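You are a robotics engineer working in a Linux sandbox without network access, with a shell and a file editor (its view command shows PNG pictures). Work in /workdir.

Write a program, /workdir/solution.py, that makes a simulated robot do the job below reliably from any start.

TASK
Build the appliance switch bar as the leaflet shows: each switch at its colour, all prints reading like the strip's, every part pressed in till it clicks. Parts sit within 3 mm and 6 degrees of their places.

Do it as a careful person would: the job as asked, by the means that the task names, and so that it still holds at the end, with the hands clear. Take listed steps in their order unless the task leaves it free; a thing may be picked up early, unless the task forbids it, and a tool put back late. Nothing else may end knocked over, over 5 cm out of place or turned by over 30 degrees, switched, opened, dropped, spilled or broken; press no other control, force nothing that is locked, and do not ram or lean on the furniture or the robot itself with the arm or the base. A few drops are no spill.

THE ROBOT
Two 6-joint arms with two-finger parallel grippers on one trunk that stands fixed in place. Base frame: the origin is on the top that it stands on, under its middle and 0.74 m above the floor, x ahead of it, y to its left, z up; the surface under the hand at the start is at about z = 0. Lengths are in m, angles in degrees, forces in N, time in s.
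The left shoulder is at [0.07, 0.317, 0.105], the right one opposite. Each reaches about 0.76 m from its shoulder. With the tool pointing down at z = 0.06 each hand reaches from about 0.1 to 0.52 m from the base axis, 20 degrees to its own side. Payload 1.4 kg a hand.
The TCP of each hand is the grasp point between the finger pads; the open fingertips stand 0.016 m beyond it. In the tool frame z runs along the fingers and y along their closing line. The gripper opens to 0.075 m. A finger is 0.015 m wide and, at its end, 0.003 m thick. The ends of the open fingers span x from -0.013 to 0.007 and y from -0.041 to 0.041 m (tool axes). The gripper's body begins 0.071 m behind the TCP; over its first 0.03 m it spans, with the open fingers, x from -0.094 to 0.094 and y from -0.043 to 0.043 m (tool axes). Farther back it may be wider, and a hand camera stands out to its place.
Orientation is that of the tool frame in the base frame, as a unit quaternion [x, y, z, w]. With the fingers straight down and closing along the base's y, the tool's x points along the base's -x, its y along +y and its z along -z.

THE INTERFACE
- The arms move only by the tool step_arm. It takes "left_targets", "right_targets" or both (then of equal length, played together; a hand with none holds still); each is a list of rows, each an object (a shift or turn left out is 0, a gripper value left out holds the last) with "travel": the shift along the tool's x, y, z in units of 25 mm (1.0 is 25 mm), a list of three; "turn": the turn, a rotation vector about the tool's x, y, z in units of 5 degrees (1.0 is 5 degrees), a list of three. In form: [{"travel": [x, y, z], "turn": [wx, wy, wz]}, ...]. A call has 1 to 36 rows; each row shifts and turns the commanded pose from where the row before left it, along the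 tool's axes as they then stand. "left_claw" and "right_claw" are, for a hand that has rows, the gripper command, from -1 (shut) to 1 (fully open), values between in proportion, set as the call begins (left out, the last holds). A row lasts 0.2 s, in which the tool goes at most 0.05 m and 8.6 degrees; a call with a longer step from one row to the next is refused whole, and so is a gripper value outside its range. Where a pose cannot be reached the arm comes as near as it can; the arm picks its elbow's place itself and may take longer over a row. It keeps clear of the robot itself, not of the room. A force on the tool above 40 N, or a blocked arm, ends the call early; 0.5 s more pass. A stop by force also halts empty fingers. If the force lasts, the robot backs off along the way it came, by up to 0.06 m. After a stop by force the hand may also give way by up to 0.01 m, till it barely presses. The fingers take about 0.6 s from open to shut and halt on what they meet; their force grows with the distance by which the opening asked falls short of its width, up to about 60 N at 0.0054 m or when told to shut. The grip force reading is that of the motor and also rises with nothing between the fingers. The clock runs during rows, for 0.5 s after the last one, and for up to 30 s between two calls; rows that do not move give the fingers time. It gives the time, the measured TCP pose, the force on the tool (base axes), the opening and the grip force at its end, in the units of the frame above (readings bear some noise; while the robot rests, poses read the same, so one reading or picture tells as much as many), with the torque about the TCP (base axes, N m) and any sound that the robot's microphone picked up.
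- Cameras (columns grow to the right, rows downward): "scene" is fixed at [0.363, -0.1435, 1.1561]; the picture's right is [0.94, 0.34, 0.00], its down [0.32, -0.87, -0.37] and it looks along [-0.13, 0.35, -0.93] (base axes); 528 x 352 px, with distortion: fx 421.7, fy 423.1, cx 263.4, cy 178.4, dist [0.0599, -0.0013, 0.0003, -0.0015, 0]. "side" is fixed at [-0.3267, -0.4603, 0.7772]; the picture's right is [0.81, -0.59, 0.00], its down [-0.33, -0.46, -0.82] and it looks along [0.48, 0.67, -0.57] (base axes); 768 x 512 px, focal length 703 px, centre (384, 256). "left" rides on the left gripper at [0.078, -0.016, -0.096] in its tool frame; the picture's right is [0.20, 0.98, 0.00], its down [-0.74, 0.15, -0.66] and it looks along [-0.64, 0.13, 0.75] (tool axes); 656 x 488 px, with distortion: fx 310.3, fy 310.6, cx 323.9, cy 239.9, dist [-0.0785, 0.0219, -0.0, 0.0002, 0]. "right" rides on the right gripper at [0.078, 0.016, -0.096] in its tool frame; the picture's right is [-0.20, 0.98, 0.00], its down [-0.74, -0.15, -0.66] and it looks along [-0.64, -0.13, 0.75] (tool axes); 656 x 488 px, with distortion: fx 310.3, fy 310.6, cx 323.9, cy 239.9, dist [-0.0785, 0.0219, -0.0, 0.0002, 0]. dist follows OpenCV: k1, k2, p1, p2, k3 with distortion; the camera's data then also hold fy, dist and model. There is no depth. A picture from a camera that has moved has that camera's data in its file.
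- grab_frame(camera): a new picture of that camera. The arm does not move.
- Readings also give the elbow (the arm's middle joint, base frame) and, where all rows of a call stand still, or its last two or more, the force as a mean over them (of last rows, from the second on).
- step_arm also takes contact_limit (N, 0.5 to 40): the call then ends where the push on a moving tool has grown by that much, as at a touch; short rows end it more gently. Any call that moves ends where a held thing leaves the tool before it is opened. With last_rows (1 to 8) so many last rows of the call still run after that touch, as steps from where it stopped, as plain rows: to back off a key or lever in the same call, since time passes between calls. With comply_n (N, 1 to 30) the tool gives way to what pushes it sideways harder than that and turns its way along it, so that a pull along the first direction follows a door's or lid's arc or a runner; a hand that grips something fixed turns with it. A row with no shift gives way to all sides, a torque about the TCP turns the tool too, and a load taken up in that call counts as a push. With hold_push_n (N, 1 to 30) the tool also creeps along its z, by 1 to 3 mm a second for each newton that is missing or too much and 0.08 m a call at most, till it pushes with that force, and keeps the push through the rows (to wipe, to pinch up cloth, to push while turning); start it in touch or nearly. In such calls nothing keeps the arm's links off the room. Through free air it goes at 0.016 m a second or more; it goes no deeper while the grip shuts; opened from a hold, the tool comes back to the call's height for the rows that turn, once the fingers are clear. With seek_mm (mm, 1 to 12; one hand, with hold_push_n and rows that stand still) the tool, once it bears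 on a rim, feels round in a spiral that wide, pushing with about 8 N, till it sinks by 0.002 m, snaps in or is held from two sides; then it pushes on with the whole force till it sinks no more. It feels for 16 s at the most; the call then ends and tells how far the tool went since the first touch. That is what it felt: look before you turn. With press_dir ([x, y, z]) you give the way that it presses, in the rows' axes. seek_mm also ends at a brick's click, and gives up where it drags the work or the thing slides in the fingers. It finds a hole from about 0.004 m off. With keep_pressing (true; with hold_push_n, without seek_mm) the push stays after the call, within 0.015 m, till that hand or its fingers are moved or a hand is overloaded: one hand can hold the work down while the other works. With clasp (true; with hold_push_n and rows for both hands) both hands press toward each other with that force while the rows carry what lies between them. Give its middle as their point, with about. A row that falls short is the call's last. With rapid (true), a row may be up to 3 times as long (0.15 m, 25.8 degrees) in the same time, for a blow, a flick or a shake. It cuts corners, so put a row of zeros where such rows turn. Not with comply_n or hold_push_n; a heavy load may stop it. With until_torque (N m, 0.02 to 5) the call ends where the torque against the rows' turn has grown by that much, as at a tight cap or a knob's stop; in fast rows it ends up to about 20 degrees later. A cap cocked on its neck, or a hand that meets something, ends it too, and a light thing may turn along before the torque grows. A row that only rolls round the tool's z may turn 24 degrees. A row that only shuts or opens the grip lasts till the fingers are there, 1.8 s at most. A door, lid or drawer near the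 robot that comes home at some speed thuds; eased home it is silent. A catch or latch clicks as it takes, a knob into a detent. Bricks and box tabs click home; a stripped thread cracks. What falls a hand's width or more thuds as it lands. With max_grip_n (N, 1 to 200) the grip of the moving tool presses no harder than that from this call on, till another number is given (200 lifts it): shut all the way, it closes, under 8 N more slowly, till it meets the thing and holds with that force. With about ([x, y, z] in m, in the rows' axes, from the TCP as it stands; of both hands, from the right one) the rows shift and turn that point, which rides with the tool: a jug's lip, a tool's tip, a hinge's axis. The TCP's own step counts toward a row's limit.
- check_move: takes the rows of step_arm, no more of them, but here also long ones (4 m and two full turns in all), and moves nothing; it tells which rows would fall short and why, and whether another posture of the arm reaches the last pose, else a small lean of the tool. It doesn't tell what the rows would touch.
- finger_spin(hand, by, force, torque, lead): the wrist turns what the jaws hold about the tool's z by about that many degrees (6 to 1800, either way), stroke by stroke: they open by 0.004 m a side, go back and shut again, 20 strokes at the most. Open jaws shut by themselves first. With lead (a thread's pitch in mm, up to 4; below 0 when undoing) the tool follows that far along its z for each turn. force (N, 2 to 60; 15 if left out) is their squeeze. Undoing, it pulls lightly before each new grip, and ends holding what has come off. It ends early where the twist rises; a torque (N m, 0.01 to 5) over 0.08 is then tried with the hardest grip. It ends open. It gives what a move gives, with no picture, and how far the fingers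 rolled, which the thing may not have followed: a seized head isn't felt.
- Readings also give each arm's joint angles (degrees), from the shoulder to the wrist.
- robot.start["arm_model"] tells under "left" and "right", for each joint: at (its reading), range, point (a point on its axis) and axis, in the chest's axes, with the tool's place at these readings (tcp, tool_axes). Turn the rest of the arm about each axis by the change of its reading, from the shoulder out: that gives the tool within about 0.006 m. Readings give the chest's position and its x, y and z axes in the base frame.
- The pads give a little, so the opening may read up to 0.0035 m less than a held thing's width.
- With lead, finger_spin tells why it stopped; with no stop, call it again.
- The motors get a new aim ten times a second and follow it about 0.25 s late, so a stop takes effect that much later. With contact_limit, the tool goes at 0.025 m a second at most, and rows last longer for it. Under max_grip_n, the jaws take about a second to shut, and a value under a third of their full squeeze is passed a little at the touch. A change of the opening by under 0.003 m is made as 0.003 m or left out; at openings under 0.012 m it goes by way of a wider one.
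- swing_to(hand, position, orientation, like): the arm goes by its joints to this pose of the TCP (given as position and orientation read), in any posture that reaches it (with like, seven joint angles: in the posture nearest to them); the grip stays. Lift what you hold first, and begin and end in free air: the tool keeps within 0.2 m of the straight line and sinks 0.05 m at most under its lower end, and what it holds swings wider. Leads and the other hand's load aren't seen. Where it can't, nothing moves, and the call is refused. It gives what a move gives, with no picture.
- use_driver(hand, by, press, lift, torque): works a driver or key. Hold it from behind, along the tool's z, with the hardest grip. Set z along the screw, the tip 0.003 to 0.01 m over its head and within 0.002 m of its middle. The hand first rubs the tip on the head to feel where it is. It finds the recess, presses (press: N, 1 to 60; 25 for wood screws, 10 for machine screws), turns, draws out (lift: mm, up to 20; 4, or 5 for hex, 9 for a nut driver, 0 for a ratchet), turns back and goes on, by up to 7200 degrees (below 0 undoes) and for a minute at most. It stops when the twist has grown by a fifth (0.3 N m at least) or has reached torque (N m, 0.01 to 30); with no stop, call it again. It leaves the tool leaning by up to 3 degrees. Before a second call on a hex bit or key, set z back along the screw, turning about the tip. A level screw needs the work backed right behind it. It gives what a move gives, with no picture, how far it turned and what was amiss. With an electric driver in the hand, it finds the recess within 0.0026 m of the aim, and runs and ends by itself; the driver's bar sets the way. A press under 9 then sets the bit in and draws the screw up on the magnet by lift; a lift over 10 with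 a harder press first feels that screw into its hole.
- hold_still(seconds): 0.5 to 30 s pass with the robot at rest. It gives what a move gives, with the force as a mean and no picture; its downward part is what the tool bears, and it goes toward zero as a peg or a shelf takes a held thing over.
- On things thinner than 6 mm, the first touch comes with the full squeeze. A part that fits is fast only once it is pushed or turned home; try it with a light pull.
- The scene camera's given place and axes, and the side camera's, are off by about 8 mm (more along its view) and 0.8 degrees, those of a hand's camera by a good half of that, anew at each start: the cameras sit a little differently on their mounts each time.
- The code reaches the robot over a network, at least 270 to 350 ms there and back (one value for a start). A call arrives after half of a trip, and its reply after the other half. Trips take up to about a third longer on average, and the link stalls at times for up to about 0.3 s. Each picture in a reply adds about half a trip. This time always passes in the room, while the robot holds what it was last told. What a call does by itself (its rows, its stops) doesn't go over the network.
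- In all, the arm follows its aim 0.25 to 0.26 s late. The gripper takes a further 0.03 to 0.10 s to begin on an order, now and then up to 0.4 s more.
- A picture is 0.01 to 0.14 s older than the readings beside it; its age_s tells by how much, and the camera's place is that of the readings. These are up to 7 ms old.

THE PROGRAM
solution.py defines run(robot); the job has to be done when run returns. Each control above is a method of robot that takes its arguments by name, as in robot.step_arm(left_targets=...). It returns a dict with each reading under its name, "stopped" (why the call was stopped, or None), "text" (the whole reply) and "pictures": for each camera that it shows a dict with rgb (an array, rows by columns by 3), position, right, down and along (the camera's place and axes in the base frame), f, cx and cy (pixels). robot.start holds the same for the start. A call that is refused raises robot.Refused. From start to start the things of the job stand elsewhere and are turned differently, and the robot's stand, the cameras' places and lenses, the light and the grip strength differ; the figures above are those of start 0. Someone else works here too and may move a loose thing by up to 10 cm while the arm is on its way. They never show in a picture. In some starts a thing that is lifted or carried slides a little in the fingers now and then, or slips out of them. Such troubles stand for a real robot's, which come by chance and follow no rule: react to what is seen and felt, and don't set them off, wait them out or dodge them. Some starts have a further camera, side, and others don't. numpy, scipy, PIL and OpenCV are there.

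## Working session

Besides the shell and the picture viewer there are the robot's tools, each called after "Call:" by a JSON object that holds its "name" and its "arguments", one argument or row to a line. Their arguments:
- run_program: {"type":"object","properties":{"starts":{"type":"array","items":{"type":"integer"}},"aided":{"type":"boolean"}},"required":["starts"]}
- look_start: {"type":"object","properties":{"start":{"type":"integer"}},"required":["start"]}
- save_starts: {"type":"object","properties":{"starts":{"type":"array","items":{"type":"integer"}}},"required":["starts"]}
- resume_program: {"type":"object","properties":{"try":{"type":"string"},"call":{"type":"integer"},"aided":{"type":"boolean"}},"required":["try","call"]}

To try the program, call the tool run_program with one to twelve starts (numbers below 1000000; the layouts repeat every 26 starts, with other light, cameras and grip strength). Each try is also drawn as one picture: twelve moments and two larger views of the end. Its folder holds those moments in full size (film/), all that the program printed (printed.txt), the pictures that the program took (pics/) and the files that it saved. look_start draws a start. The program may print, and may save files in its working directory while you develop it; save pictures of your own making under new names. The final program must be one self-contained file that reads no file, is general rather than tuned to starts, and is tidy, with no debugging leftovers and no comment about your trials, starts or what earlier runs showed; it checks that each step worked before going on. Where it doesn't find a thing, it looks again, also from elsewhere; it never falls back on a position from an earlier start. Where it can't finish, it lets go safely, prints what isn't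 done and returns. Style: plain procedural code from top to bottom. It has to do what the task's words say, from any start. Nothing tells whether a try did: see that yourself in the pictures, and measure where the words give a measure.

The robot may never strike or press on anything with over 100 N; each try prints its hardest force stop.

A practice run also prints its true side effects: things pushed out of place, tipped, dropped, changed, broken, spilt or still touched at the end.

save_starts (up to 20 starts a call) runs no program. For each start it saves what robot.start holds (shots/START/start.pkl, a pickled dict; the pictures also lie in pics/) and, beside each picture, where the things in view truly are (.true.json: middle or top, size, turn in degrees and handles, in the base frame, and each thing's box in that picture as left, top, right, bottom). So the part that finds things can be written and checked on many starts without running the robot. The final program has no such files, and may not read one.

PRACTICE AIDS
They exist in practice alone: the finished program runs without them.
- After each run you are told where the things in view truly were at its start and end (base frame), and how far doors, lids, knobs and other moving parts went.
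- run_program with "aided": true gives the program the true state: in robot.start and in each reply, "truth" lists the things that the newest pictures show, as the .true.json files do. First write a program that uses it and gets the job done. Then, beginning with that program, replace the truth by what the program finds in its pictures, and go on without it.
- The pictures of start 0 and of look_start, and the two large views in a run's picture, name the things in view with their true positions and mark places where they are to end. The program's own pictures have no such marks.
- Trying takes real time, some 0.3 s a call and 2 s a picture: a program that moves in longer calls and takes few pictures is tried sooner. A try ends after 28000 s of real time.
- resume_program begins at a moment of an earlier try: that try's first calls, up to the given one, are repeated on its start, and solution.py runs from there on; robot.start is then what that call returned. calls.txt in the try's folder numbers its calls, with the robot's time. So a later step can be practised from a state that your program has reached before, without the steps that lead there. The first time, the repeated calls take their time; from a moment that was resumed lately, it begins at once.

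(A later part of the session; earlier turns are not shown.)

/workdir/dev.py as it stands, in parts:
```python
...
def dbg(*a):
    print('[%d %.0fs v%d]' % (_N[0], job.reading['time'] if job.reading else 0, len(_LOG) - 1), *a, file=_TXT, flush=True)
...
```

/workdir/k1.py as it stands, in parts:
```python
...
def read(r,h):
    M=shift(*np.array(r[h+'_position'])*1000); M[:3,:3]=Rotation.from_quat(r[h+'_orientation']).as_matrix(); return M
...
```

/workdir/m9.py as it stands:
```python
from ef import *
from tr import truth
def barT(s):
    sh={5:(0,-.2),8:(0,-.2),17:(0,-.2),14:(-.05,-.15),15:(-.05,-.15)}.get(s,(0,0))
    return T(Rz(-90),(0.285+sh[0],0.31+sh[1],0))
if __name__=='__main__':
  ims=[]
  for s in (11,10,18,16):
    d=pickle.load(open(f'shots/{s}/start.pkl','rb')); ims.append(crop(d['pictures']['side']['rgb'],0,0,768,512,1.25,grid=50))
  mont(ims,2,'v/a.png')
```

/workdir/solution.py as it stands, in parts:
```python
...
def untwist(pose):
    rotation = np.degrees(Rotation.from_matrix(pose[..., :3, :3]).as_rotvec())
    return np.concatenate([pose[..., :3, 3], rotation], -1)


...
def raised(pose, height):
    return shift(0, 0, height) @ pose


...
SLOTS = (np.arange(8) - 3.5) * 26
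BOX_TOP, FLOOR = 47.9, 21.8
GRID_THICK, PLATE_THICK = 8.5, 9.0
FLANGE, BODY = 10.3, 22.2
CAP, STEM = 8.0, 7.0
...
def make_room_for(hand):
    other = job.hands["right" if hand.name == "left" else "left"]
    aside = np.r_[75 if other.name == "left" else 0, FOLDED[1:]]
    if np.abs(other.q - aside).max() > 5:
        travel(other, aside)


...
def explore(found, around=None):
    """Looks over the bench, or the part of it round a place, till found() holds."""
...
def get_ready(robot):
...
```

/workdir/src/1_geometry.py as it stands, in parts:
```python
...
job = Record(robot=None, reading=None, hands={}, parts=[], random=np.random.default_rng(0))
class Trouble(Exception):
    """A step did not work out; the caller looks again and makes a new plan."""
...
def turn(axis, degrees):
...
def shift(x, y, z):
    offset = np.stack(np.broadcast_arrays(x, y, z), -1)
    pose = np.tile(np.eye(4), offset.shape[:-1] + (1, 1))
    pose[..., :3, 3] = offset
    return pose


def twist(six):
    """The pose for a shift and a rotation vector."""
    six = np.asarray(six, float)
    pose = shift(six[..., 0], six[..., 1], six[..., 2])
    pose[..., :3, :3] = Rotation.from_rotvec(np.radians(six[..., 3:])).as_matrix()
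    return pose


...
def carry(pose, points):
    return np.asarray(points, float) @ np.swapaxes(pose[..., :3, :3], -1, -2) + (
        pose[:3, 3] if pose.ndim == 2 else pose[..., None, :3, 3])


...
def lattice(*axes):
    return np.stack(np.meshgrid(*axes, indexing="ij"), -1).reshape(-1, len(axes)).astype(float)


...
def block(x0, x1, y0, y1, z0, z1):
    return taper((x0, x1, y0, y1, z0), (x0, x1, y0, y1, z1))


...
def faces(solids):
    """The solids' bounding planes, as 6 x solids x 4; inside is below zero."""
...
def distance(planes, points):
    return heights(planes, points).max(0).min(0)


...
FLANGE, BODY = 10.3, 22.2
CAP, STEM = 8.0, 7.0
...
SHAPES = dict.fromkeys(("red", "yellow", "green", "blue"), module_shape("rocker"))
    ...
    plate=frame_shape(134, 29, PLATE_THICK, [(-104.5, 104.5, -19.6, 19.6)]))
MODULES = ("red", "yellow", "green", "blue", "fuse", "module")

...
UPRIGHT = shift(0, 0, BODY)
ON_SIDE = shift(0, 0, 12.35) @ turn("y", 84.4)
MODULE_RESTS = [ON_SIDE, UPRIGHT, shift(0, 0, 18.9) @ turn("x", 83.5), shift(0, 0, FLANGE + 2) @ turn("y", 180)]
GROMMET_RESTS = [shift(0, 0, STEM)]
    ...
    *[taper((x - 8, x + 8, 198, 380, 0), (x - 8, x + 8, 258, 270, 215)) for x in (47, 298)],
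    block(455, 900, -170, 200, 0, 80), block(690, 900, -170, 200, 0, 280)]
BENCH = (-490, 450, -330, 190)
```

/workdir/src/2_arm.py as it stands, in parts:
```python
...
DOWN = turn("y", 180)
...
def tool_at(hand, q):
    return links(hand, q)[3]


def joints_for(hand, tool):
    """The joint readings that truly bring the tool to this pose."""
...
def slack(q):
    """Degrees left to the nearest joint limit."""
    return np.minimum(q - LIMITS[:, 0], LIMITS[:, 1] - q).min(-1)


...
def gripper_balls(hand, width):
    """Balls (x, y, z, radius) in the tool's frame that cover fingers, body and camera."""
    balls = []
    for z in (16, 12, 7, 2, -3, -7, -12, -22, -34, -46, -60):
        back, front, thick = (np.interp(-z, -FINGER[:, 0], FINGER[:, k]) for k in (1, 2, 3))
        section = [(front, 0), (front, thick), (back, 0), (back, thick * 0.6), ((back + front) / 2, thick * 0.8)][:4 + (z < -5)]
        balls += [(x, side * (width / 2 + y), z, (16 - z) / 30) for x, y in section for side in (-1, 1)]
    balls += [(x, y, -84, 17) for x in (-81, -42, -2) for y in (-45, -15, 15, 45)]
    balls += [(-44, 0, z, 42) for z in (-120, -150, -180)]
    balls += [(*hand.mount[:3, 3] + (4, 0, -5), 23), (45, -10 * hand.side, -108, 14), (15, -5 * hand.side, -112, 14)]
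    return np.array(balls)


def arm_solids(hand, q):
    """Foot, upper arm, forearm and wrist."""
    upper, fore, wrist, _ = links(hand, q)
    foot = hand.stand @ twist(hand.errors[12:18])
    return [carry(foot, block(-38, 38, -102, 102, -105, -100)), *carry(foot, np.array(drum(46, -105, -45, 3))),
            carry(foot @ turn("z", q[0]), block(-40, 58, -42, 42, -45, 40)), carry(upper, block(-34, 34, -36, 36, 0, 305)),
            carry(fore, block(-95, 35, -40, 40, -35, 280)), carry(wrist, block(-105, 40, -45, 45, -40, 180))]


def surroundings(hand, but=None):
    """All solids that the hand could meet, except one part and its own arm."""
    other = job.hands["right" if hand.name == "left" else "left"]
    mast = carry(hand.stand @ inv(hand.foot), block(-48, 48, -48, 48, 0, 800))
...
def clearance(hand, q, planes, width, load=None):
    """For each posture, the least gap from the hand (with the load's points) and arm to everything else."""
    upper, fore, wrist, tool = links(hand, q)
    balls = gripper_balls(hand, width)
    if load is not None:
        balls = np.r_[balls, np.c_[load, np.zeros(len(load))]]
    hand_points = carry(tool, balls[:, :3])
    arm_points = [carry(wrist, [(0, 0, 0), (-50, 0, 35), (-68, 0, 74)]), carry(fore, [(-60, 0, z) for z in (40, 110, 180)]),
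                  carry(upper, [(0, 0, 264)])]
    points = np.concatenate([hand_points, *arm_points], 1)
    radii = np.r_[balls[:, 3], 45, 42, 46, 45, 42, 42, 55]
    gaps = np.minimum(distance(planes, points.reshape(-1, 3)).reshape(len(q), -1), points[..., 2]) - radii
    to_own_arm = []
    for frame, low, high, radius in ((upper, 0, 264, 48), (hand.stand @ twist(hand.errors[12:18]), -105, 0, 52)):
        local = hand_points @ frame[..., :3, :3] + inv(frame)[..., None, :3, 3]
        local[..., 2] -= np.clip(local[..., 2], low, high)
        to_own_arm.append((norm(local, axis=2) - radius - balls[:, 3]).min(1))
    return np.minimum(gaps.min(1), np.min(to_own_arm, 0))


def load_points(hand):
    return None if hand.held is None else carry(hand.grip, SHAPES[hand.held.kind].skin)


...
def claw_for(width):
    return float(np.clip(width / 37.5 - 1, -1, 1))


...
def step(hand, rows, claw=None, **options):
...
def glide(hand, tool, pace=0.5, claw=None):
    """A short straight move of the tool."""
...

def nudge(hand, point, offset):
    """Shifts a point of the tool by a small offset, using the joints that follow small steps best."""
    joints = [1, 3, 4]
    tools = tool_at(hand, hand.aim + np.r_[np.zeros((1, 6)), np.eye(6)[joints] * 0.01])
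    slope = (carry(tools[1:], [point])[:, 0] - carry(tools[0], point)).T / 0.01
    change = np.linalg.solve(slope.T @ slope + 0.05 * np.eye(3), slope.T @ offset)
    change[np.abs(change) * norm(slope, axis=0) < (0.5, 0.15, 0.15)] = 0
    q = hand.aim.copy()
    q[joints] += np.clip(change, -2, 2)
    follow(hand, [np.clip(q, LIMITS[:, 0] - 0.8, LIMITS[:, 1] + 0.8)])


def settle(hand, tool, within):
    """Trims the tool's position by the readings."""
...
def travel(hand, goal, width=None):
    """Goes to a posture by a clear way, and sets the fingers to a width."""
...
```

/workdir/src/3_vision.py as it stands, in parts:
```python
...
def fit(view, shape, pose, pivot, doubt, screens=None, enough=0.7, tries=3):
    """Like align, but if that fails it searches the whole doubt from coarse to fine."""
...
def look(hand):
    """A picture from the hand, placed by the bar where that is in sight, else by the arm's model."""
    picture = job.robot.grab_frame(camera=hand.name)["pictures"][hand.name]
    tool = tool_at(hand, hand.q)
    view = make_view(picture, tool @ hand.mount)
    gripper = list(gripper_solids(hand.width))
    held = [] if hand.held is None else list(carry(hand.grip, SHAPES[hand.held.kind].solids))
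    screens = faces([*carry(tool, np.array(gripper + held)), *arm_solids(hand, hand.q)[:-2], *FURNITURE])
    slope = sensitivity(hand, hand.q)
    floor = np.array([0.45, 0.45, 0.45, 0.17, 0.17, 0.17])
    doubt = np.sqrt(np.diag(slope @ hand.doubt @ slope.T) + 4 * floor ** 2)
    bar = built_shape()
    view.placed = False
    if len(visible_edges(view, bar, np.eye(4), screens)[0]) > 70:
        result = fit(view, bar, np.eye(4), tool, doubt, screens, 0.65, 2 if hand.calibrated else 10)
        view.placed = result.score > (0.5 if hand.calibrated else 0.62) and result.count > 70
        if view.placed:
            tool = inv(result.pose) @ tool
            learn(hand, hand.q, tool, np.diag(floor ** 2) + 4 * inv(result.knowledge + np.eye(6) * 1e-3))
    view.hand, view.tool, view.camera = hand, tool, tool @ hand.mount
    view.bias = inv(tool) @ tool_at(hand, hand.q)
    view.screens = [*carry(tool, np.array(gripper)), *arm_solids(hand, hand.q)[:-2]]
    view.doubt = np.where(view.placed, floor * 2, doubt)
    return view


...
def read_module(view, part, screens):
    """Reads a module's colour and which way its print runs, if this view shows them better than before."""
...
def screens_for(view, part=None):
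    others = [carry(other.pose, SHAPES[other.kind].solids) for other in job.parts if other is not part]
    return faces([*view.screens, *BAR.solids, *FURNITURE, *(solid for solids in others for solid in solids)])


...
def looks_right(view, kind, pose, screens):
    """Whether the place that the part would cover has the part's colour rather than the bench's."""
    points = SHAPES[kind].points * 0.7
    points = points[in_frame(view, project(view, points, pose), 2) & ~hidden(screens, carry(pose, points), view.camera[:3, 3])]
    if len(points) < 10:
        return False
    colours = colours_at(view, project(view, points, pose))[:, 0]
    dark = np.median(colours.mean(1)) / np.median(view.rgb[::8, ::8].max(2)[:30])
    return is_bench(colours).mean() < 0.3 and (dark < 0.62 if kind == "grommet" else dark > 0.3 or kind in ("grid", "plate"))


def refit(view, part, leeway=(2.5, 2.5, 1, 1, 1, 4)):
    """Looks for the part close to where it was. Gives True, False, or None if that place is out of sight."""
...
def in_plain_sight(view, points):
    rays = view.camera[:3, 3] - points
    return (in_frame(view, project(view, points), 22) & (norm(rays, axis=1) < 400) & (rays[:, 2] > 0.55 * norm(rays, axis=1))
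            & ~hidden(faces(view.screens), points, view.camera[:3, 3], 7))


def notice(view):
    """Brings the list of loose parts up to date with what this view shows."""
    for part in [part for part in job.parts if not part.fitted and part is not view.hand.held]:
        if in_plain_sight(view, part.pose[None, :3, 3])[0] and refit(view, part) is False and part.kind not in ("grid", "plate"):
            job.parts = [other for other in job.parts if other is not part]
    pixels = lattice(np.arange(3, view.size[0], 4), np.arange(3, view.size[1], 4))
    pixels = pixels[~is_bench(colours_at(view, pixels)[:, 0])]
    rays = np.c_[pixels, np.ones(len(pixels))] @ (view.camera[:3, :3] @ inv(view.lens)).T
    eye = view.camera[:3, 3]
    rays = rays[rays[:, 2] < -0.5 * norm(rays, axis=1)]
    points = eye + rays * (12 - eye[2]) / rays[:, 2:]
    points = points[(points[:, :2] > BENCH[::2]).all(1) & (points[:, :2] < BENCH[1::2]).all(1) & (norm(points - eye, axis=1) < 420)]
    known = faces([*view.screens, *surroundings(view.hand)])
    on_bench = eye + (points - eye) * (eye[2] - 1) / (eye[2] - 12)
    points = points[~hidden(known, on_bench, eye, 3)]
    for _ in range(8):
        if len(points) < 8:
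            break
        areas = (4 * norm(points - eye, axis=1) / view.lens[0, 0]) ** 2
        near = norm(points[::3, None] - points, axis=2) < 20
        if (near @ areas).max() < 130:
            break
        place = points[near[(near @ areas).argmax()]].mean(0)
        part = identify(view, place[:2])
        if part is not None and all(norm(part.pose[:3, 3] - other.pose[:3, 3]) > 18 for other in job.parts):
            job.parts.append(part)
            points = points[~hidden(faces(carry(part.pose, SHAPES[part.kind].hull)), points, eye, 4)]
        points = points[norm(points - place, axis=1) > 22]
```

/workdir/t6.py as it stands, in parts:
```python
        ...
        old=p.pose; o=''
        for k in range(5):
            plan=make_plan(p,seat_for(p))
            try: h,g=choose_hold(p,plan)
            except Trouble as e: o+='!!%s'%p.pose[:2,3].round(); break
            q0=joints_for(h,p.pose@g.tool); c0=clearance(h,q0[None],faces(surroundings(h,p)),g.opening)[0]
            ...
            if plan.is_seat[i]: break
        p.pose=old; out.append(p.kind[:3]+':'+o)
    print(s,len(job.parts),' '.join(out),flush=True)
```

```bash
cd /workdir; cat > src/5_planning.py <<'EOF'


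# ---------------------------------------------------------------- planning a part's way to its seat

HOVER = 45


def grasp_pair(place, tilt, width, cost, pad=(1, 0, 13), play=8):
    """The two grasps that close along the place's y, tilted about it, with the place at this point of the pads."""
    return [Record(tool=place @ turn("y", tilt) @ DOWN @ turn("z", flip) @ inv(shift(*pad)),
                   width=width, opening=min(75, width + 2 * play), cost=cost) for flip in (0, 180)]


def grasps_for(kind):
    """Grasps as poses of the tool in the part's frame; the usual ones cost nothing."""
    grasps = []
    if kind == "grommet":
        for tilt, play in lattice((0, 10, -10, 22, -22, 34, -34), (7, 4)):
            grasps += grasp_pair(shift(0, 0, CAP / 2), tilt, 26, abs(tilt) // 12 + 7 - play, (-1, 0, 14.5), play)[:1]
    elif kind in FRAMES:
        for x, tilt, depth in lattice((0, -30, 30, -60, 60), (0, -12, 12, -24, 24), (9, 14)):
            cost = (x / 15) ** 2 + abs(tilt) // 13 * 2 + depth - 9
            grasps += grasp_pair(shift(x, 0, 4.5), tilt, np.ptp(SHAPES[kind].skin[:, 1]), cost, (0, 0, depth))
    else:
        flange, across, deep = shift(0, 0, FLANGE / 2), turn("z", 90), shift(0, 0, -4.8) @ turn("x", 90)
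        grasps += grasp_pair(flange, 0, 38, 0, (-1, 0, 13)) + grasp_pair(flange @ across, 0, 24.8, 12, (-1, 0, 13))
        grasps += grasp_pair(shift(0, 0, -10), 180, 32.9, 3)
        for side in (-1, 1):
            grasps += grasp_pair(flange, 20 * side, 38, 6, (-1, 0, 13))
            for tilt in (36, 42, 48, 57, 66, 75, 84.4, 94, 103, 112, 122, 132):
                grasps += grasp_pair(flange @ shift(3.5 * side, 0, 0), tilt * side, 38, 0 if tilt in (42, 84.4) else 1)
                grasps += grasp_pair(flange @ shift(6 * side, 0, 0), tilt * side, 38, 8, play=4)
            for tilt in (42, 54, 66, 78, 90, 102, 114, 126, 138):
                grasps += grasp_pair(deep @ shift(3 * side, 0, 0), tilt * side, 34.8, 12, play=5)
                grasps += grasp_pair(flange @ across @ shift(10 * side, 0, 0), tilt * side, 24.8, 3)
            grasps += grasp_pair(flange @ shift(10.5 * side, 0, 0), 84.4 * side, 38, 9, play=5)
    return grasps


def hover_over(tool):
    """Back from a pose, half way between straight up and straight back."""
    away = (0, 0, 1) - tool[..., :3, 2]
    return shift(*np.moveaxis(HOVER * away / norm(away, axis=-1, keepdims=True), -1, 0)) @ tool


def hold_costs(hand, tools, opening, planes, lean):
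    """How awkward it is to take or let go of a part with the tool at these poses; endless where it can't be done."""
    costs = np.full(len(tools), np.inf)
    left = np.flatnonzero((np.abs(tools[:, 2, 1]) < 0.2) & (tools[:, 2, 2] < -np.cos(np.radians(lean))))
    if len(left):
        q, above = joints_for(hand, np.array([tools[left], hover_over(tools[left])]))
        spare = np.minimum(slack(q), slack(above) + 1)
        left, q, above, spare = (values[spare > 1.5] for values in (left, q, above, spare))
    if len(left):
        gap = np.minimum(clearance(hand, q, planes, opening), clearance(hand, above, planes, opening) - 2)
        costs[left] = np.where(gap > 1, 14 / np.maximum(gap, 1) + 8 / spare + np.abs(q[:, 4]) / 60, np.inf)
    return costs + 3 * (hand.name == "right")


def placing_costs(hand, plan, grasp, planes):
    tools = plan.poses @ grasp.tool
    return np.r_[hold_costs(hand, tools[plan.is_seat], grasp.width + 5, planes, plan.lean),
                 hold_costs(hand, tools[~plan.is_seat], grasp.opening, planes, 56)]


def resting_places(part, seat):
    """Poses on free bench, near the part and its seat, in which it can be set down for a new grasp."""
    if part.kind in FRAMES:
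        places = shift((-155, 0, 155), 135, 12)
        others = [other.pose[:3, 3] for other in job.parts if other.kind in FRAMES and not other.fitted and other is not part]
        return places[[all(norm(place[:3, 3] - other) > 280 for other in others) for place in places]]
    spots = lattice(np.arange(BENCH[0] + 70, BENCH[1] - 40, 20), np.arange(BENCH[2] + 70, BENCH[3], 20), [10])
    hand = job.hands["left"]
    room = distance(faces([*surroundings(hand, part), *arm_solids(hand, hand.q)[:5]]), spots)
    merit = 2.5 * np.minimum(room, 90) - 0.6 * norm(spots - seat[:3, 3], axis=1) - 0.4 * norm(spots - part.pose[:3, 3], axis=1)
    chosen = []
    for spot in spots[room > 45][np.argsort(-merit[room > 45])]:
        if len(chosen) < 9 + 3 * part.failures and all(norm(spot - other) > 65 for other in chosen):
            chosen.append(spot)
    rests = GROMMET_RESTS[:1]
    if part.kind in MODULES:
        now = max((rest @ turn("z", k) for rest in MODULE_RESTS for k in (0, 180)), key=lambda rest: rest[2, :3] @ part.pose[2, :3])
        rests = [UPRIGHT] if now[2, 2] > 0.9 else [UPRIGHT, now] if now[2, 2] > -0.9 else [UPRIGHT, now, ON_SIDE]
    turned = np.concatenate([turn("z", np.arange(0, 360, 20)) @ rest for rest in rests])
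    return np.concatenate([shift(x, y, 0) @ turned for x, y, _ in chosen])


def make_plan(part, seat):
    """The poses that the part can be brought to, with the cost of getting from each to the seat."""
    seats = seat @ turn("z", np.arange(0, 360, 90 if part.kind == "grommet" else 360))
    poses = np.r_[seats, resting_places(part, seat)]
    plan = Record(poses=poses, is_seat=np.arange(len(poses)) < len(seats), lean=12 if part.kind in MODULES else 28,
                  planes={name: faces(surroundings(hand, part)) for name, hand in job.hands.items()})
    costs = np.array([placing_costs(hand, plan, grasp, plan.planes[hand.name]) + grasp.cost / 2 for hand in job.hands.values()
                      for grasp in grasps_for(part.kind) if grasp.cost <= 4 * part.failures])
    detour = (norm(poses[:, :3, 3] - seat[:3, 3], axis=1) + norm(poses[:, :3, 3] - part.pose[:3, 3], axis=1)) / 150
    plan.to_go = np.where(plan.is_seat, 0, np.inf)
    for _ in range(4):
        onward = (costs + plan.to_go).min(1, keepdims=True)
        plan.to_go = np.where(plan.is_seat, 0, (costs + onward).min(0) + detour + 12)
    return plan


def choose_grasp(part, plan):
    """The best hand and grasp for the part as it lies. After failures, chance has a say."""
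    poses = part.pose @ turn("z", np.arange(0, 360, 15 if part.kind == "grommet" else 360))
    options = []
    for hand in job.hands.values():
        for grasp in grasps_for(part.kind):
            costs = hold_costs(hand, poses @ grasp.tool, grasp.opening, plan.planes[hand.name], 56)
            costs += grasp.cost + part.failures * job.random.uniform(0, 4, len(poses))
            options.append((costs.min(), hand, grasp, poses[costs.argmin()]))
    least, best = np.inf, None
    for cost, hand, grasp, pose in sorted(options, key=lambda option: option[0]):
        if cost + (0 if abs(grasp.tool[2, 2]) > 0.85 else plan.to_go[~plan.is_seat].min()) < least:
            cost += (placing_costs(hand, plan, grasp, plan.planes[hand.name]) + plan.to_go).min()
            if cost < least:
                least, best, part.pose = cost, (hand, grasp), pose
    if best is None:
        raise Trouble("no grasp leads to the seat")
    return best


def choose_place(hand, plan, may_fit):
    """The index of the best of the plan's poses for the part as it is held."""
    as_held = Record(tool=inv(hand.grip), width=hand.grasp.width, opening=hand.grasp.opening)
    costs = placing_costs(hand, plan, as_held, faces(surroundings(hand))) + np.minimum(plan.to_go, 500)
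    costs += norm(joints_for(hand, plan.poses @ as_held.tool) - hand.q, axis=1) / 100
    costs[plan.is_seat] += 0 if may_fit else np.inf
    if not np.isfinite(costs.min()):
        raise Trouble("there is no place for the part as it is held")
    return costs.argmin()
EOF
python - <<'EOF'
s=open('src/1_geometry.py').read()
s=s.replace('MODULES = ("red",','FRAMES = ("grid", "plate")\nMODULES = ("red",')
s=s.replace("block(455, 900, -170, 200, 0, 80), block(690, 900, -170, 200, 0, 280)]","block(417, 463, -53, -7, 0, 36), block(465, 620, 5, 75, 0, 24), block(450, 600, 90, 170, 0, 74),\n    block(690, 900, -170, 200, 0, 280)]")
open('src/1_geometry.py','w').write(s)
s=open('src/3_vision.py').read()
s=s.replace('("grid", "plate")','FRAMES')
open('src/3_vision.py','w').write(s)
s=open('src/2_arm.py').read()
s=s.replace("for x in (-81, -42, -2) for y in (-45, -15, 15, 45)]","for x in (-79, -42, -2) for y in (-35, 0, 35)]")
old=s[s.index("    to_own_arm = []"):s.index("def load_points")]
s=s.replace(old,'''    foot = hand.stand @ twist(hand.errors[12:18])
    on_foot, on_arm = carry(inv(foot), hand_points), carry(inv(upper), hand_points)
    to_foot = np.maximum(norm(on_foot[..., :2], axis=2) - 46, on_foot[..., 2] + 20)
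    on_arm[..., 2] -= np.clip(on_arm[..., 2], 0, 264)
    to_arm = np.maximum(norm(on_arm[..., ::2], axis=2) - 35, np.abs(on_arm[..., 1]) - 42)
    return np.minimum(gaps.min(1), (np.minimum(to_foot, to_arm) - balls[:, 3]).min(1))


''')
open('src/2_arm.py','w').write(s)
s=open('t6.py').read()
s=s.replace('choose_hold','choose_grasp').replace("o+='!!%s'%p.pose[:2,3].round(); break","""
                if p.failures<2: p.failures+=1; o+='?'; continue
                o+='!!%s'%p.pose[:2,3].round(); break""").replace("as e: \n","as e:\n").replace("range(5)","range(7)").replace("p.pose=old;","p.pose=old; p.failures=0;").replace("print(s,len(job.parts),","print(s,")
open('t6.py','w').write(s)
EOF
export OMP_NUM_THREADS=1; time (python t6.py 0 13 > /tmp/a.txt &  python t6.py 13 26 > /tmp/b.txt; wait); cat /tmp/a.txt /tmp/b.txt | sed -E 's/ [a-z]{3}:l{1,3}\b( |$)/ /g; s/ [a-z]{3}:l{1,3}( |$)/ /g; s/ [a-z]{3}:l{1,3}( |$)/ /g'
```

```text
0 gre:Lll fus:r(1.7)l 
1 red:rl fus:Lll fus:l(1.8)l 
2 gre:l(1.0)l 
3 red:rl gre:Lll 
4 gro:l(2.1) blu:l(1.2)l fus:Ll 
5 gro:r fus:Rll 
6 gro:l(2.3) red:Ll 
7 gro:l(2.4) fus:Lll 
8 gro:r fus:L(2.3)ll fus:rl 
9 yel:lll fus:L(2.3)ll fus:L(2.3)l 
10 red:L(1.4)l fus:l(2.5)l 
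11 gre:L(2.5)ll fus:Lll 
12 yel:ll fus:Ll 
13 red:Lll gre:L(2.3)ll fus:Lll
14 red:rll gre:??!![-146.  -81.] fus:Lll fus:L(1.4)l 
15 gro:r gro:r fus:L(1.4)l 
16 yel:lll 
17 gro:rl red:rll blu:Lll fus:rl fus:Rll 
18 yel:ll 
19 blu:??!![ -3. -75.] 
20 gro:l(1.4) fus:ll 
21 red:Lll blu:Ll 
22 yel:lll fus:r(1.1)l
23 red:rl fus:L(2.3)ll 
24 red:rl blu:Rlll 
25 blu:l(1.4)ll yel:Lll fus:l(2.0)l 
real	3m59.871s
user	7m2.400s
sys	0m45.734s
```

```bash
cd /workdir; cat > src/6_handling.py <<'EOF'


# ---------------------------------------------------------------- picking up and setting down

def set_fingers(hand, width, **options):
    step(hand, np.zeros((1, 6)), claw_for(width), **options)


def check_hold(hand, leeway=(1.5, 0.7, 1.5, 1.5, 3, 1.5)):
    """Looks how the part sits in the fingers."""
    part, view = hand.held, look(hand)
    if hand.width < hand.grasp.width - 9:
        raise Trouble("the part has left the fingers")
    screens = screens_for(view, part)
    result = fit(view, SHAPES[part.kind], part.pose, view.tool @ shift(0, 0, 10), leeway, screens, 0.65)
    dbg('  hold %.2f' % result.score, 'n', result.count, 'w %.1f' % hand.width, untwist(inv(part.pose) @ result.pose))
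    if result.score < 0.45:
        raise Trouble("the part is not seen in the fingers")
    part.pose = result.pose
    if part.kind in MODULES:
        read_module(view, part, screens)
    hand.grip = inv(view.tool) @ part.pose
    return view


def pick_up(hand, part, grasp):
    """Gives False, with nothing touched, if a close look at the part calls for a new plan."""
    make_room_for(hand)
    travel(hand, joints_for(hand, hover_over(part.pose @ grasp.tool)), grasp.opening)
    before, kind, view = part.pose, part.kind, look(hand)
    there = refit(view, part)
    dbg('  refit', there, '%.2f' % part.score, part.kind, untwist(inv(before) @ part.pose))
    if there is False:
        forget(part)
    notice(view, part)
    if there is None:
        raise Trouble("the part is out of sight")
    change = untwist(inv(before) @ part.pose)
    if not there or part.kind != kind or norm(change[:3]) > 7 or norm(change[3:]) > 12:
        return False
    tool = part.pose @ grasp.tool @ view.bias
    glide(hand, tool)
    left = settle(hand, tool, 0.8)
    if left > 3:
        glide(hand, hover_over(tool))
        raise Trouble("the fingers did not get round the part")
    set_fingers(hand, 0, max_grip_n=40)
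    dbg('  grip left %.1f' % left, 'w %.1f' % hand.width, 'of', grasp.width, job.reading[hand.name + '_grasp_force'])
    hand.held, hand.grasp, hand.grip = part, grasp, inv(grasp.tool)
    glide(hand, raised(tool, 18))
    check_hold(hand, (2.5, 1, 2.5, 2, 4, 2))
    return True


def let_go(hand, width):
    """Opens the fingers and backs off."""
    hand.held.pose = tool_at(hand, hand.q) @ hand.grip
    set_fingers(hand, width)
    hand.held = None
    glide(hand, hover_over(tool_at(hand, hand.q)))


def set_down(hand, pose):
    part = hand.held
    travel(hand, joints_for(hand, hover_over(pose @ inv(hand.grip))))
    view = check_hold(hand)
    notice(view)
    pose = min((pose, pose @ turn("z", 180)), key=lambda each: norm(each - part.pose))
    tool = pose @ inv(hand.grip) @ view.bias
    glide(hand, tool)
    dbg('  down', untwist(inv(tool) @ tool_at(hand, hand.q)), job.reading[hand.name + '_contact_force'])
    let_go(hand, hand.grasp.opening)


# ---------------------------------------------------------------- fitting

def line_up(hand, pose, tip):
    """Brings the held part to a pose, by pictures that show both it and the bar."""
    for attempt in range(6):
        view = check_hold(hand)
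        tool = pose @ inv(hand.grip) @ view.bias
        error = untwist(inv(pose @ shift(*tip)) @ hand.held.pose @ shift(*tip))
        dbg('  line', np.round(error, 2).tolist(), view.placed)
        reach = 130 if hand.held.kind in FRAMES else 0 if hand.held.kind == "grommet" else 19
        if view.placed and norm(error[:2]) < 0.3 and abs(error[2]) < 1.5 and abs(np.radians(error[5])) * reach < 0.3:
            break
        if norm(error[:3]) > 3 or norm(error[3:5]) > 1.2:
            glide(hand, tool)
            settle(hand, tool, 0.3)
        else:
            nudge(hand, carry(hand.grip, tip), -error[:3] * (1, 1, 0.5), error[5] * (reach > 0))
    return view


def insert(hand, seat):
    part = hand.held
    depth = {"grommet": STEM, "grid": 6, "plate": 12}.get(part.kind, BODY)
    travel(hand, joints_for(hand, hover_over(seat @ inv(hand.grip))))
    view = line_up(hand, raised(seat, depth + 2.5), (0, 0, -depth * (part.kind not in FRAMES)))
    press(hand, seat, view)
    let_go(hand, hand.grasp.width + 5)
    view = look(hand)
    result = fit(view, SHAPES[part.kind], seat, seat, (2, 2, 4, 3, 3, 3), screens_for(view, part))
    dbg('  SEATED', part.kind, '%.2f' % result.score, untwist(inv(seat) @ result.pose))
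    part.pose, part.fitted = seat, True
EOF
cat > src/7_job.py <<'EOF'


# ---------------------------------------------------------------- the job

def next_part(seats):
    """The handiest loose part for one of the open seats, and that seat's index."""
    for unread in (False, True):
        pairs = [(norm(part.pose[:3, 3] - seat[:3, 3]) + 200 * part.failures - 500 * (part.pose[2, 2] > 0.9), k, part)
                 for part in job.parts if not part.fitted for k, (kind, seat) in enumerate(seats)
                 if part.kind == ("module" if unread and kind in MODULES else kind)]
        if pairs:
            return min(pairs, key=lambda pair: pair[0])[1:]
    return None


def fill(seats):
    """Fits a part to each of the seats, given as (kind, pose)."""
    for _ in range(14 * len(seats)):
        if not explore(lambda: next_part(seats) is not None):
            raise Trouble("a part was not found")
        index, part = next_part(seats)
        kind, seat = seats[index]
        try:
            plan = make_plan(part, seat)
            hand, grasp = choose_grasp(part, plan)
            dbg('PICK', part.kind, 'for', kind, 'at', part.pose[:3, 3], hand.name, 'cost', grasp.cost, 'from', -grasp.tool[:3, 2])
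            if not pick_up(hand, part, grasp):
                continue
            place = choose_place(hand, plan, part.kind == kind and (kind not in MODULES or part.print_seen))
            dbg('PLACE', part.kind, plan.poses[place][:3, 3], plan.poses[place][2, :3], plan.is_seat[place], part.print_seen)
            if plan.is_seat[place]:
                insert(hand, plan.poses[place])
                del seats[index]
            else:
                set_down(hand, plan.poses[place])
        except Trouble as trouble:
            dbg('TROUBLE', trouble)
            part.failures += 1
            if any(hand.held for hand in job.hands.values()):
                raise
        if not seats:
            return
    raise Trouble("too many attempts")


def run(robot):
    get_ready(robot)
    explore(lambda: len(job.parts) >= 12)
    top = BOX_TOP + GRID_THICK
    fill([("grommet", shift(x, 0, FLOOR)) for x in (-60, 60)])
    fill([("grid", shift(0, 0, BOX_TOP))])
    fill([(kind, shift(x, 0, top)) for kind, x in zip(("red", "blue", "green", "yellow"), SLOTS[::2])])
    fill([("fuse", shift(x, 0, top)) for x in SLOTS[1::2]])
    fill([("plate", shift(0, 0, top))])
EOF
cat > x2.py <<'EOF'
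def press(hand, seat, view):
    start = tool_at(hand, hand.aim); true0 = hand.held.pose; read0 = tool_at(hand, hand.q)
    h0 = true0[2, 3] - seat[2, 3]; f0 = np.array(job.reading[hand.name + '_contact_force'])
    downs = sorted({2, 3.5, 5, 7, *np.arange(max(8, h0 - 3), h0 + 14, 2)})
    for d in downs:
        try: glide(hand, raised(start, -d))
        except Trouble as t: dbg(t); break
        got = tool_at(hand, hand.q)[:3, 3] - read0[:3, 3] + true0[:3, 3] - seat[:3, 3]
        dbg('   cmd %.1f' % (h0 - d), 'at', got, 'f', np.array(job.reading[hand.name + '_contact_force']) - f0, 'w %.1f' % hand.width)
        if got[2] - (h0 - d) > 9: break
    check_hold(hand); dbg('   pressed', untwist(inv(seat) @ hand.held.pose))
    glide(hand, tool_at(hand, hand.q))
def run(robot):
    get_ready(robot)
    explore(lambda: len(job.parts) >= 12)
    fill([("grommet", shift(x, 0, FLOOR)) for x in (-60, 60)])
    fill([("grid", shift(0, 0, BOX_TOP))])
    top = BOX_TOP + GRID_THICK
    fill([(kind, shift(x, 0, top)) for kind, x in zip(("red", "blue", "green", "yellow"), SLOTS[::2])][1:3])
EOF
python - <<'EOF'
s=open('src/3_vision.py').read()
s=s.replace('''def notice(view):
    """Brings the list of loose parts up to date with what this view shows."""
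    for part in [part for part in job.parts if not part.fitted and part is not view.hand.held]:
        if in_plain_sight(view, part.pose[None, :3, 3])[0] and refit(view, part) is False and part.kind not in FRAMES:
            job.parts = [other for other in job.parts if other is not part]
''','''def forget(part):
    if part.kind not in FRAMES:
        job.parts = [other for other in job.parts if other is not part]


def notice(view, but=None):
    """Brings the list of loose parts up to date with what this view shows."""
    for part in [part for part in job.parts if not part.fitted and part is not view.hand.held and part is not but]:
        if in_plain_sight(view, part.pose[None, :3, 3])[0] and refit(view, part) is False:
            forget(part)
''')
s=s.replace('''    known = faces([*view.screens, *surroundings(view.hand)])
''','''    held = [carry(part.pose, solid) for part in job.parts if part is view.hand.held for solid in SHAPES[part.kind].hull]
    known = faces([*view.screens, *held, *surroundings(view.hand)])
''')
s=s.replace('''    view.bias = inv(tool) @ tool_at(hand, hand.q)
''','''    view.bias = inv(tool) @ tool_at(hand, hand.q)
    if hand.held is not None:
        hand.held.pose = tool @ hand.grip
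''')
open('src/3_vision.py','w').write(s)
s=open('src/2_arm.py').read()
s=s.replace('''def nudge(hand, point, offset):
    """Shifts a point of the tool by a small offset, using the joints that follow small steps best."""
    joints = [1, 3, 4]
    tools = tool_at(hand, hand.aim + np.r_[np.zeros((1, 6)), np.eye(6)[joints] * 0.01])
    slope = (carry(tools[1:], [point])[:, 0] - carry(tools[0], point)).T / 0.01
''','''def nudge(hand, point, offset, roll=0):
    """Shifts a point of the tool by a small offset, using the joints that follow small steps best."""
    joints = [1, 3, 4]
    q = hand.aim + np.eye(6)[5] * (roll if abs(roll) > 0.08 else 0)
    tools = tool_at(hand, q + np.r_[np.zeros((1, 6)), np.eye(6)[joints] * 0.01])
    offset = offset - carry(tools[0], point) + carry(tool_at(hand, hand.aim), point)
    slope = (carry(tools[1:], [point])[:, 0] - carry(tools[0], point)).T / 0.01
''').replace("    q = hand.aim.copy()\n    q[joints]","    q[joints]")
open('src/2_arm.py','w').write(s)
EOF
cat > mk.sh <<'EOF'
#!/bin/bash
# mk.sh [extra files]: builds solution.py with the development hooks
cat src/[1-9]*.py "$@" dev.py > solution.py && python -m py_compile solution.py && wc -l solution.py
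EOF
chmod +x mk.sh; ./mk.sh x2.py
```

```text
1341 solution.py
```

Call:
{"name": "run_program", "arguments": {
  "starts": [6,10]
}}

```text
start 6: the program ran to its end; ended at 320 s after 222 calls; force stops 0; side effects: none; picture: runs/012_start6/film.png
truly, at the start (base frame, m): cable grommet middle [0.321, 0.098, 0.008], turned -81.0 degrees; cable grommet middle [0.109, -0.083, 0.008], turned -51.0 degrees; grid frame middle [0.42, 0.465, 0.017], turned -90.0 degrees; red oven switch module middle [0.173, 0.207, 0.012], turned 10.0 degrees; blue fridge switch module middle [0.191, 0.418, 0.012], turned 154.0 degrees; green washer switch module middle [0.36, 0.262, 0.012], turned 179.0 degrees; yellow hood switch module middle [0.156, 0.603, 0.012], turned -175.0 degrees; fuse module middle [0.32, 0.526, 0.012], turned 46.0 degrees; fuse module middle [0.259, 0.605, 0.012], turned -47.0 degrees; fuse module middle [0.179, 0.05, 0.012], turned -88.0 degrees; fuse module middle [0.179, 0.504, 0.012], turned -110.0 degrees; clip-on face plate middle [0.42, 0.155, 0.017], turned -90.0 degrees; red tap valve middle [0.415, -0.25, 0.035], turned -90.0 degrees; cross handle middle [0.33, -0.265, 0.007], turned -100.0 degrees; blue tap valve middle [0.415, -0.18, 0.035], turned -90.0 degrees; spout bush middle [0.33, -0.175, 0.011], turned -90.0 degrees
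truly, at the end (base frame, m): cable grommet middle [0.285, 0.25, 0.025], turned -36.0 degrees; cable grommet middle [0.285, 0.37, 0.024], turned -17.0 degrees; grid frame middle [0.285, 0.31, 0.054], turned -90.0 degrees; red oven switch module middle [0.173, 0.207, 0.012], turned 10.0 degrees; blue fridge switch module middle [0.191, 0.418, 0.012], turned 154.0 degrees; green washer switch module middle [0.126, 0.449, 0.012], turned -32.0 degrees; yellow hood switch module middle [0.156, 0.603, 0.012], turned -175.0 degrees; fuse module middle [0.32, 0.526, 0.012], turned 46.0 degrees; fuse module middle [0.259, 0.605, 0.012], turned -47.0 degrees; fuse module middle [0.179, 0.05, 0.012], turned -88.0 degrees; fuse module middle [0.179, 0.504, 0.012], turned -110.0 degrees; clip-on face plate middle [0.42, 0.155, 0.017], turned -90.0 degrees; pillar base ring middle [0.245, -0.275, 0.004], turned -90.0 degrees; cross handle middle [0.33, -0.265, 0.007], turned -100.0 degrees; blue index button middle [0.245, -0.2, 0.008], turned -90.0 degrees; spout bush middle [0.33, -0.175, 0.011], turned -90.0 degrees
 ~~~~~^^^^^^^^^^^^^^^^^^^^^^^^
  File "solution.py", line 460, in glide
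    follow(hand, np.clip(postures, LIMITS[:, 0] - 0.8, LIMITS[:, 1] + 0.8), pace, claw)
    ~~~~~~^^^^^^^^^^^^^^^^^^^^^^^^^^^^^^^^^^^^^^^^^^^^^^^^^^^^^^^^^^^^^^^^^^^^^^^^^^^^^
  File "solution.py", line 448, in follow
    raise Trouble("the arm was stopped: %s" % reading["stopped"])
<run_path>.Trouble: the arm was stopped: stopped in row 4 (left hand): the held thing left the tool; the commanded pose is now the measured one

start 10: the program ran to its end; ended at 390 s after 284 calls; force stops 0; side effects: none; picture: runs/012_start10/film.png
truly, at the start (base frame, m): cable grommet middle [0.28, 0.032, 0.008], turned -111.0 degrees; cable grommet middle [0.196, 0.202, 0.008], turned -129.0 degrees; grid frame middle [0.42, 0.465, 0.017], turned -90.0 degrees; red oven switch module middle [0.267, 0.125, 0.012], turned -75.0 degrees; blue fridge switch module middle [0.357, 0.646, 0.012], turned -50.0 degrees; green washer switch module middle [0.199, 0.494, 0.012], turned -7.0 degrees; yellow hood switch module middle [0.236, 0.636, 0.012], turned -64.0 degrees; fuse module middle [0.357, 0.718, 0.012], turned 165.0 degrees; fuse module middle [0.053, 0.487, 0.012], turned 68.0 degrees; fuse module middle [0.424, -0.086, 0.012], turned -86.0 degrees; fuse module middle [0.131, 0.723, 0.012], turned 24.0 degrees; clip-on face plate middle [0.42, 0.155, 0.017], turned -90.0 degrees; red tap valve middle [0.415, -0.25, 0.035], turned -90.0 degrees; cross handle middle [0.33, -0.265, 0.007], turned -100.0 degrees; blue tap valve middle [0.415, -0.18, 0.035], turned -90.0 degrees; spout bush middle [0.33, -0.175, 0.011], turned -90.0 degrees
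truly, at the end (base frame, m): cable grommet middle [0.285, 0.37, 0.025], turned -55.0 degrees; cable grommet middle [0.285, 0.25, 0.025], turned -116.0 degrees; grid frame middle [0.285, 0.31, 0.054], turned -90.0 degrees; red oven switch module middle [0.267, 0.125, 0.012], turned -75.0 degrees; blue fridge switch module middle [0.285, 0.348, 0.056], turned -90.0 degrees; green washer switch module middle [0.285, 0.297, 0.056], turned -90.0 degrees; yellow hood switch module middle [0.236, 0.636, 0.012], turned -64.0 degrees; fuse module middle [0.357, 0.718, 0.012], turned 165.0 degrees; fuse module middle [0.043, 0.491, 0.012], turned 65.0 degrees; fuse module middle [0.424, -0.086, 0.012], turned -86.0 degrees; fuse module middle [0.131, 0.723, 0.012], turned 24.0 degrees; clip-on face plate middle [0.42, 0.155, 0.017], turned -90.0 degrees; pillar base ring middle [0.245, -0.275, 0.004], turned -90.0 degrees; cross handle middle [0.33, -0.265, 0.007], turned -100.0 degrees; blue index button middle [0.245, -0.2, 0.008], turned -90.0 degrees; spout bush middle [0.33, -0.175, 0.011], turned -90.0 degrees
```

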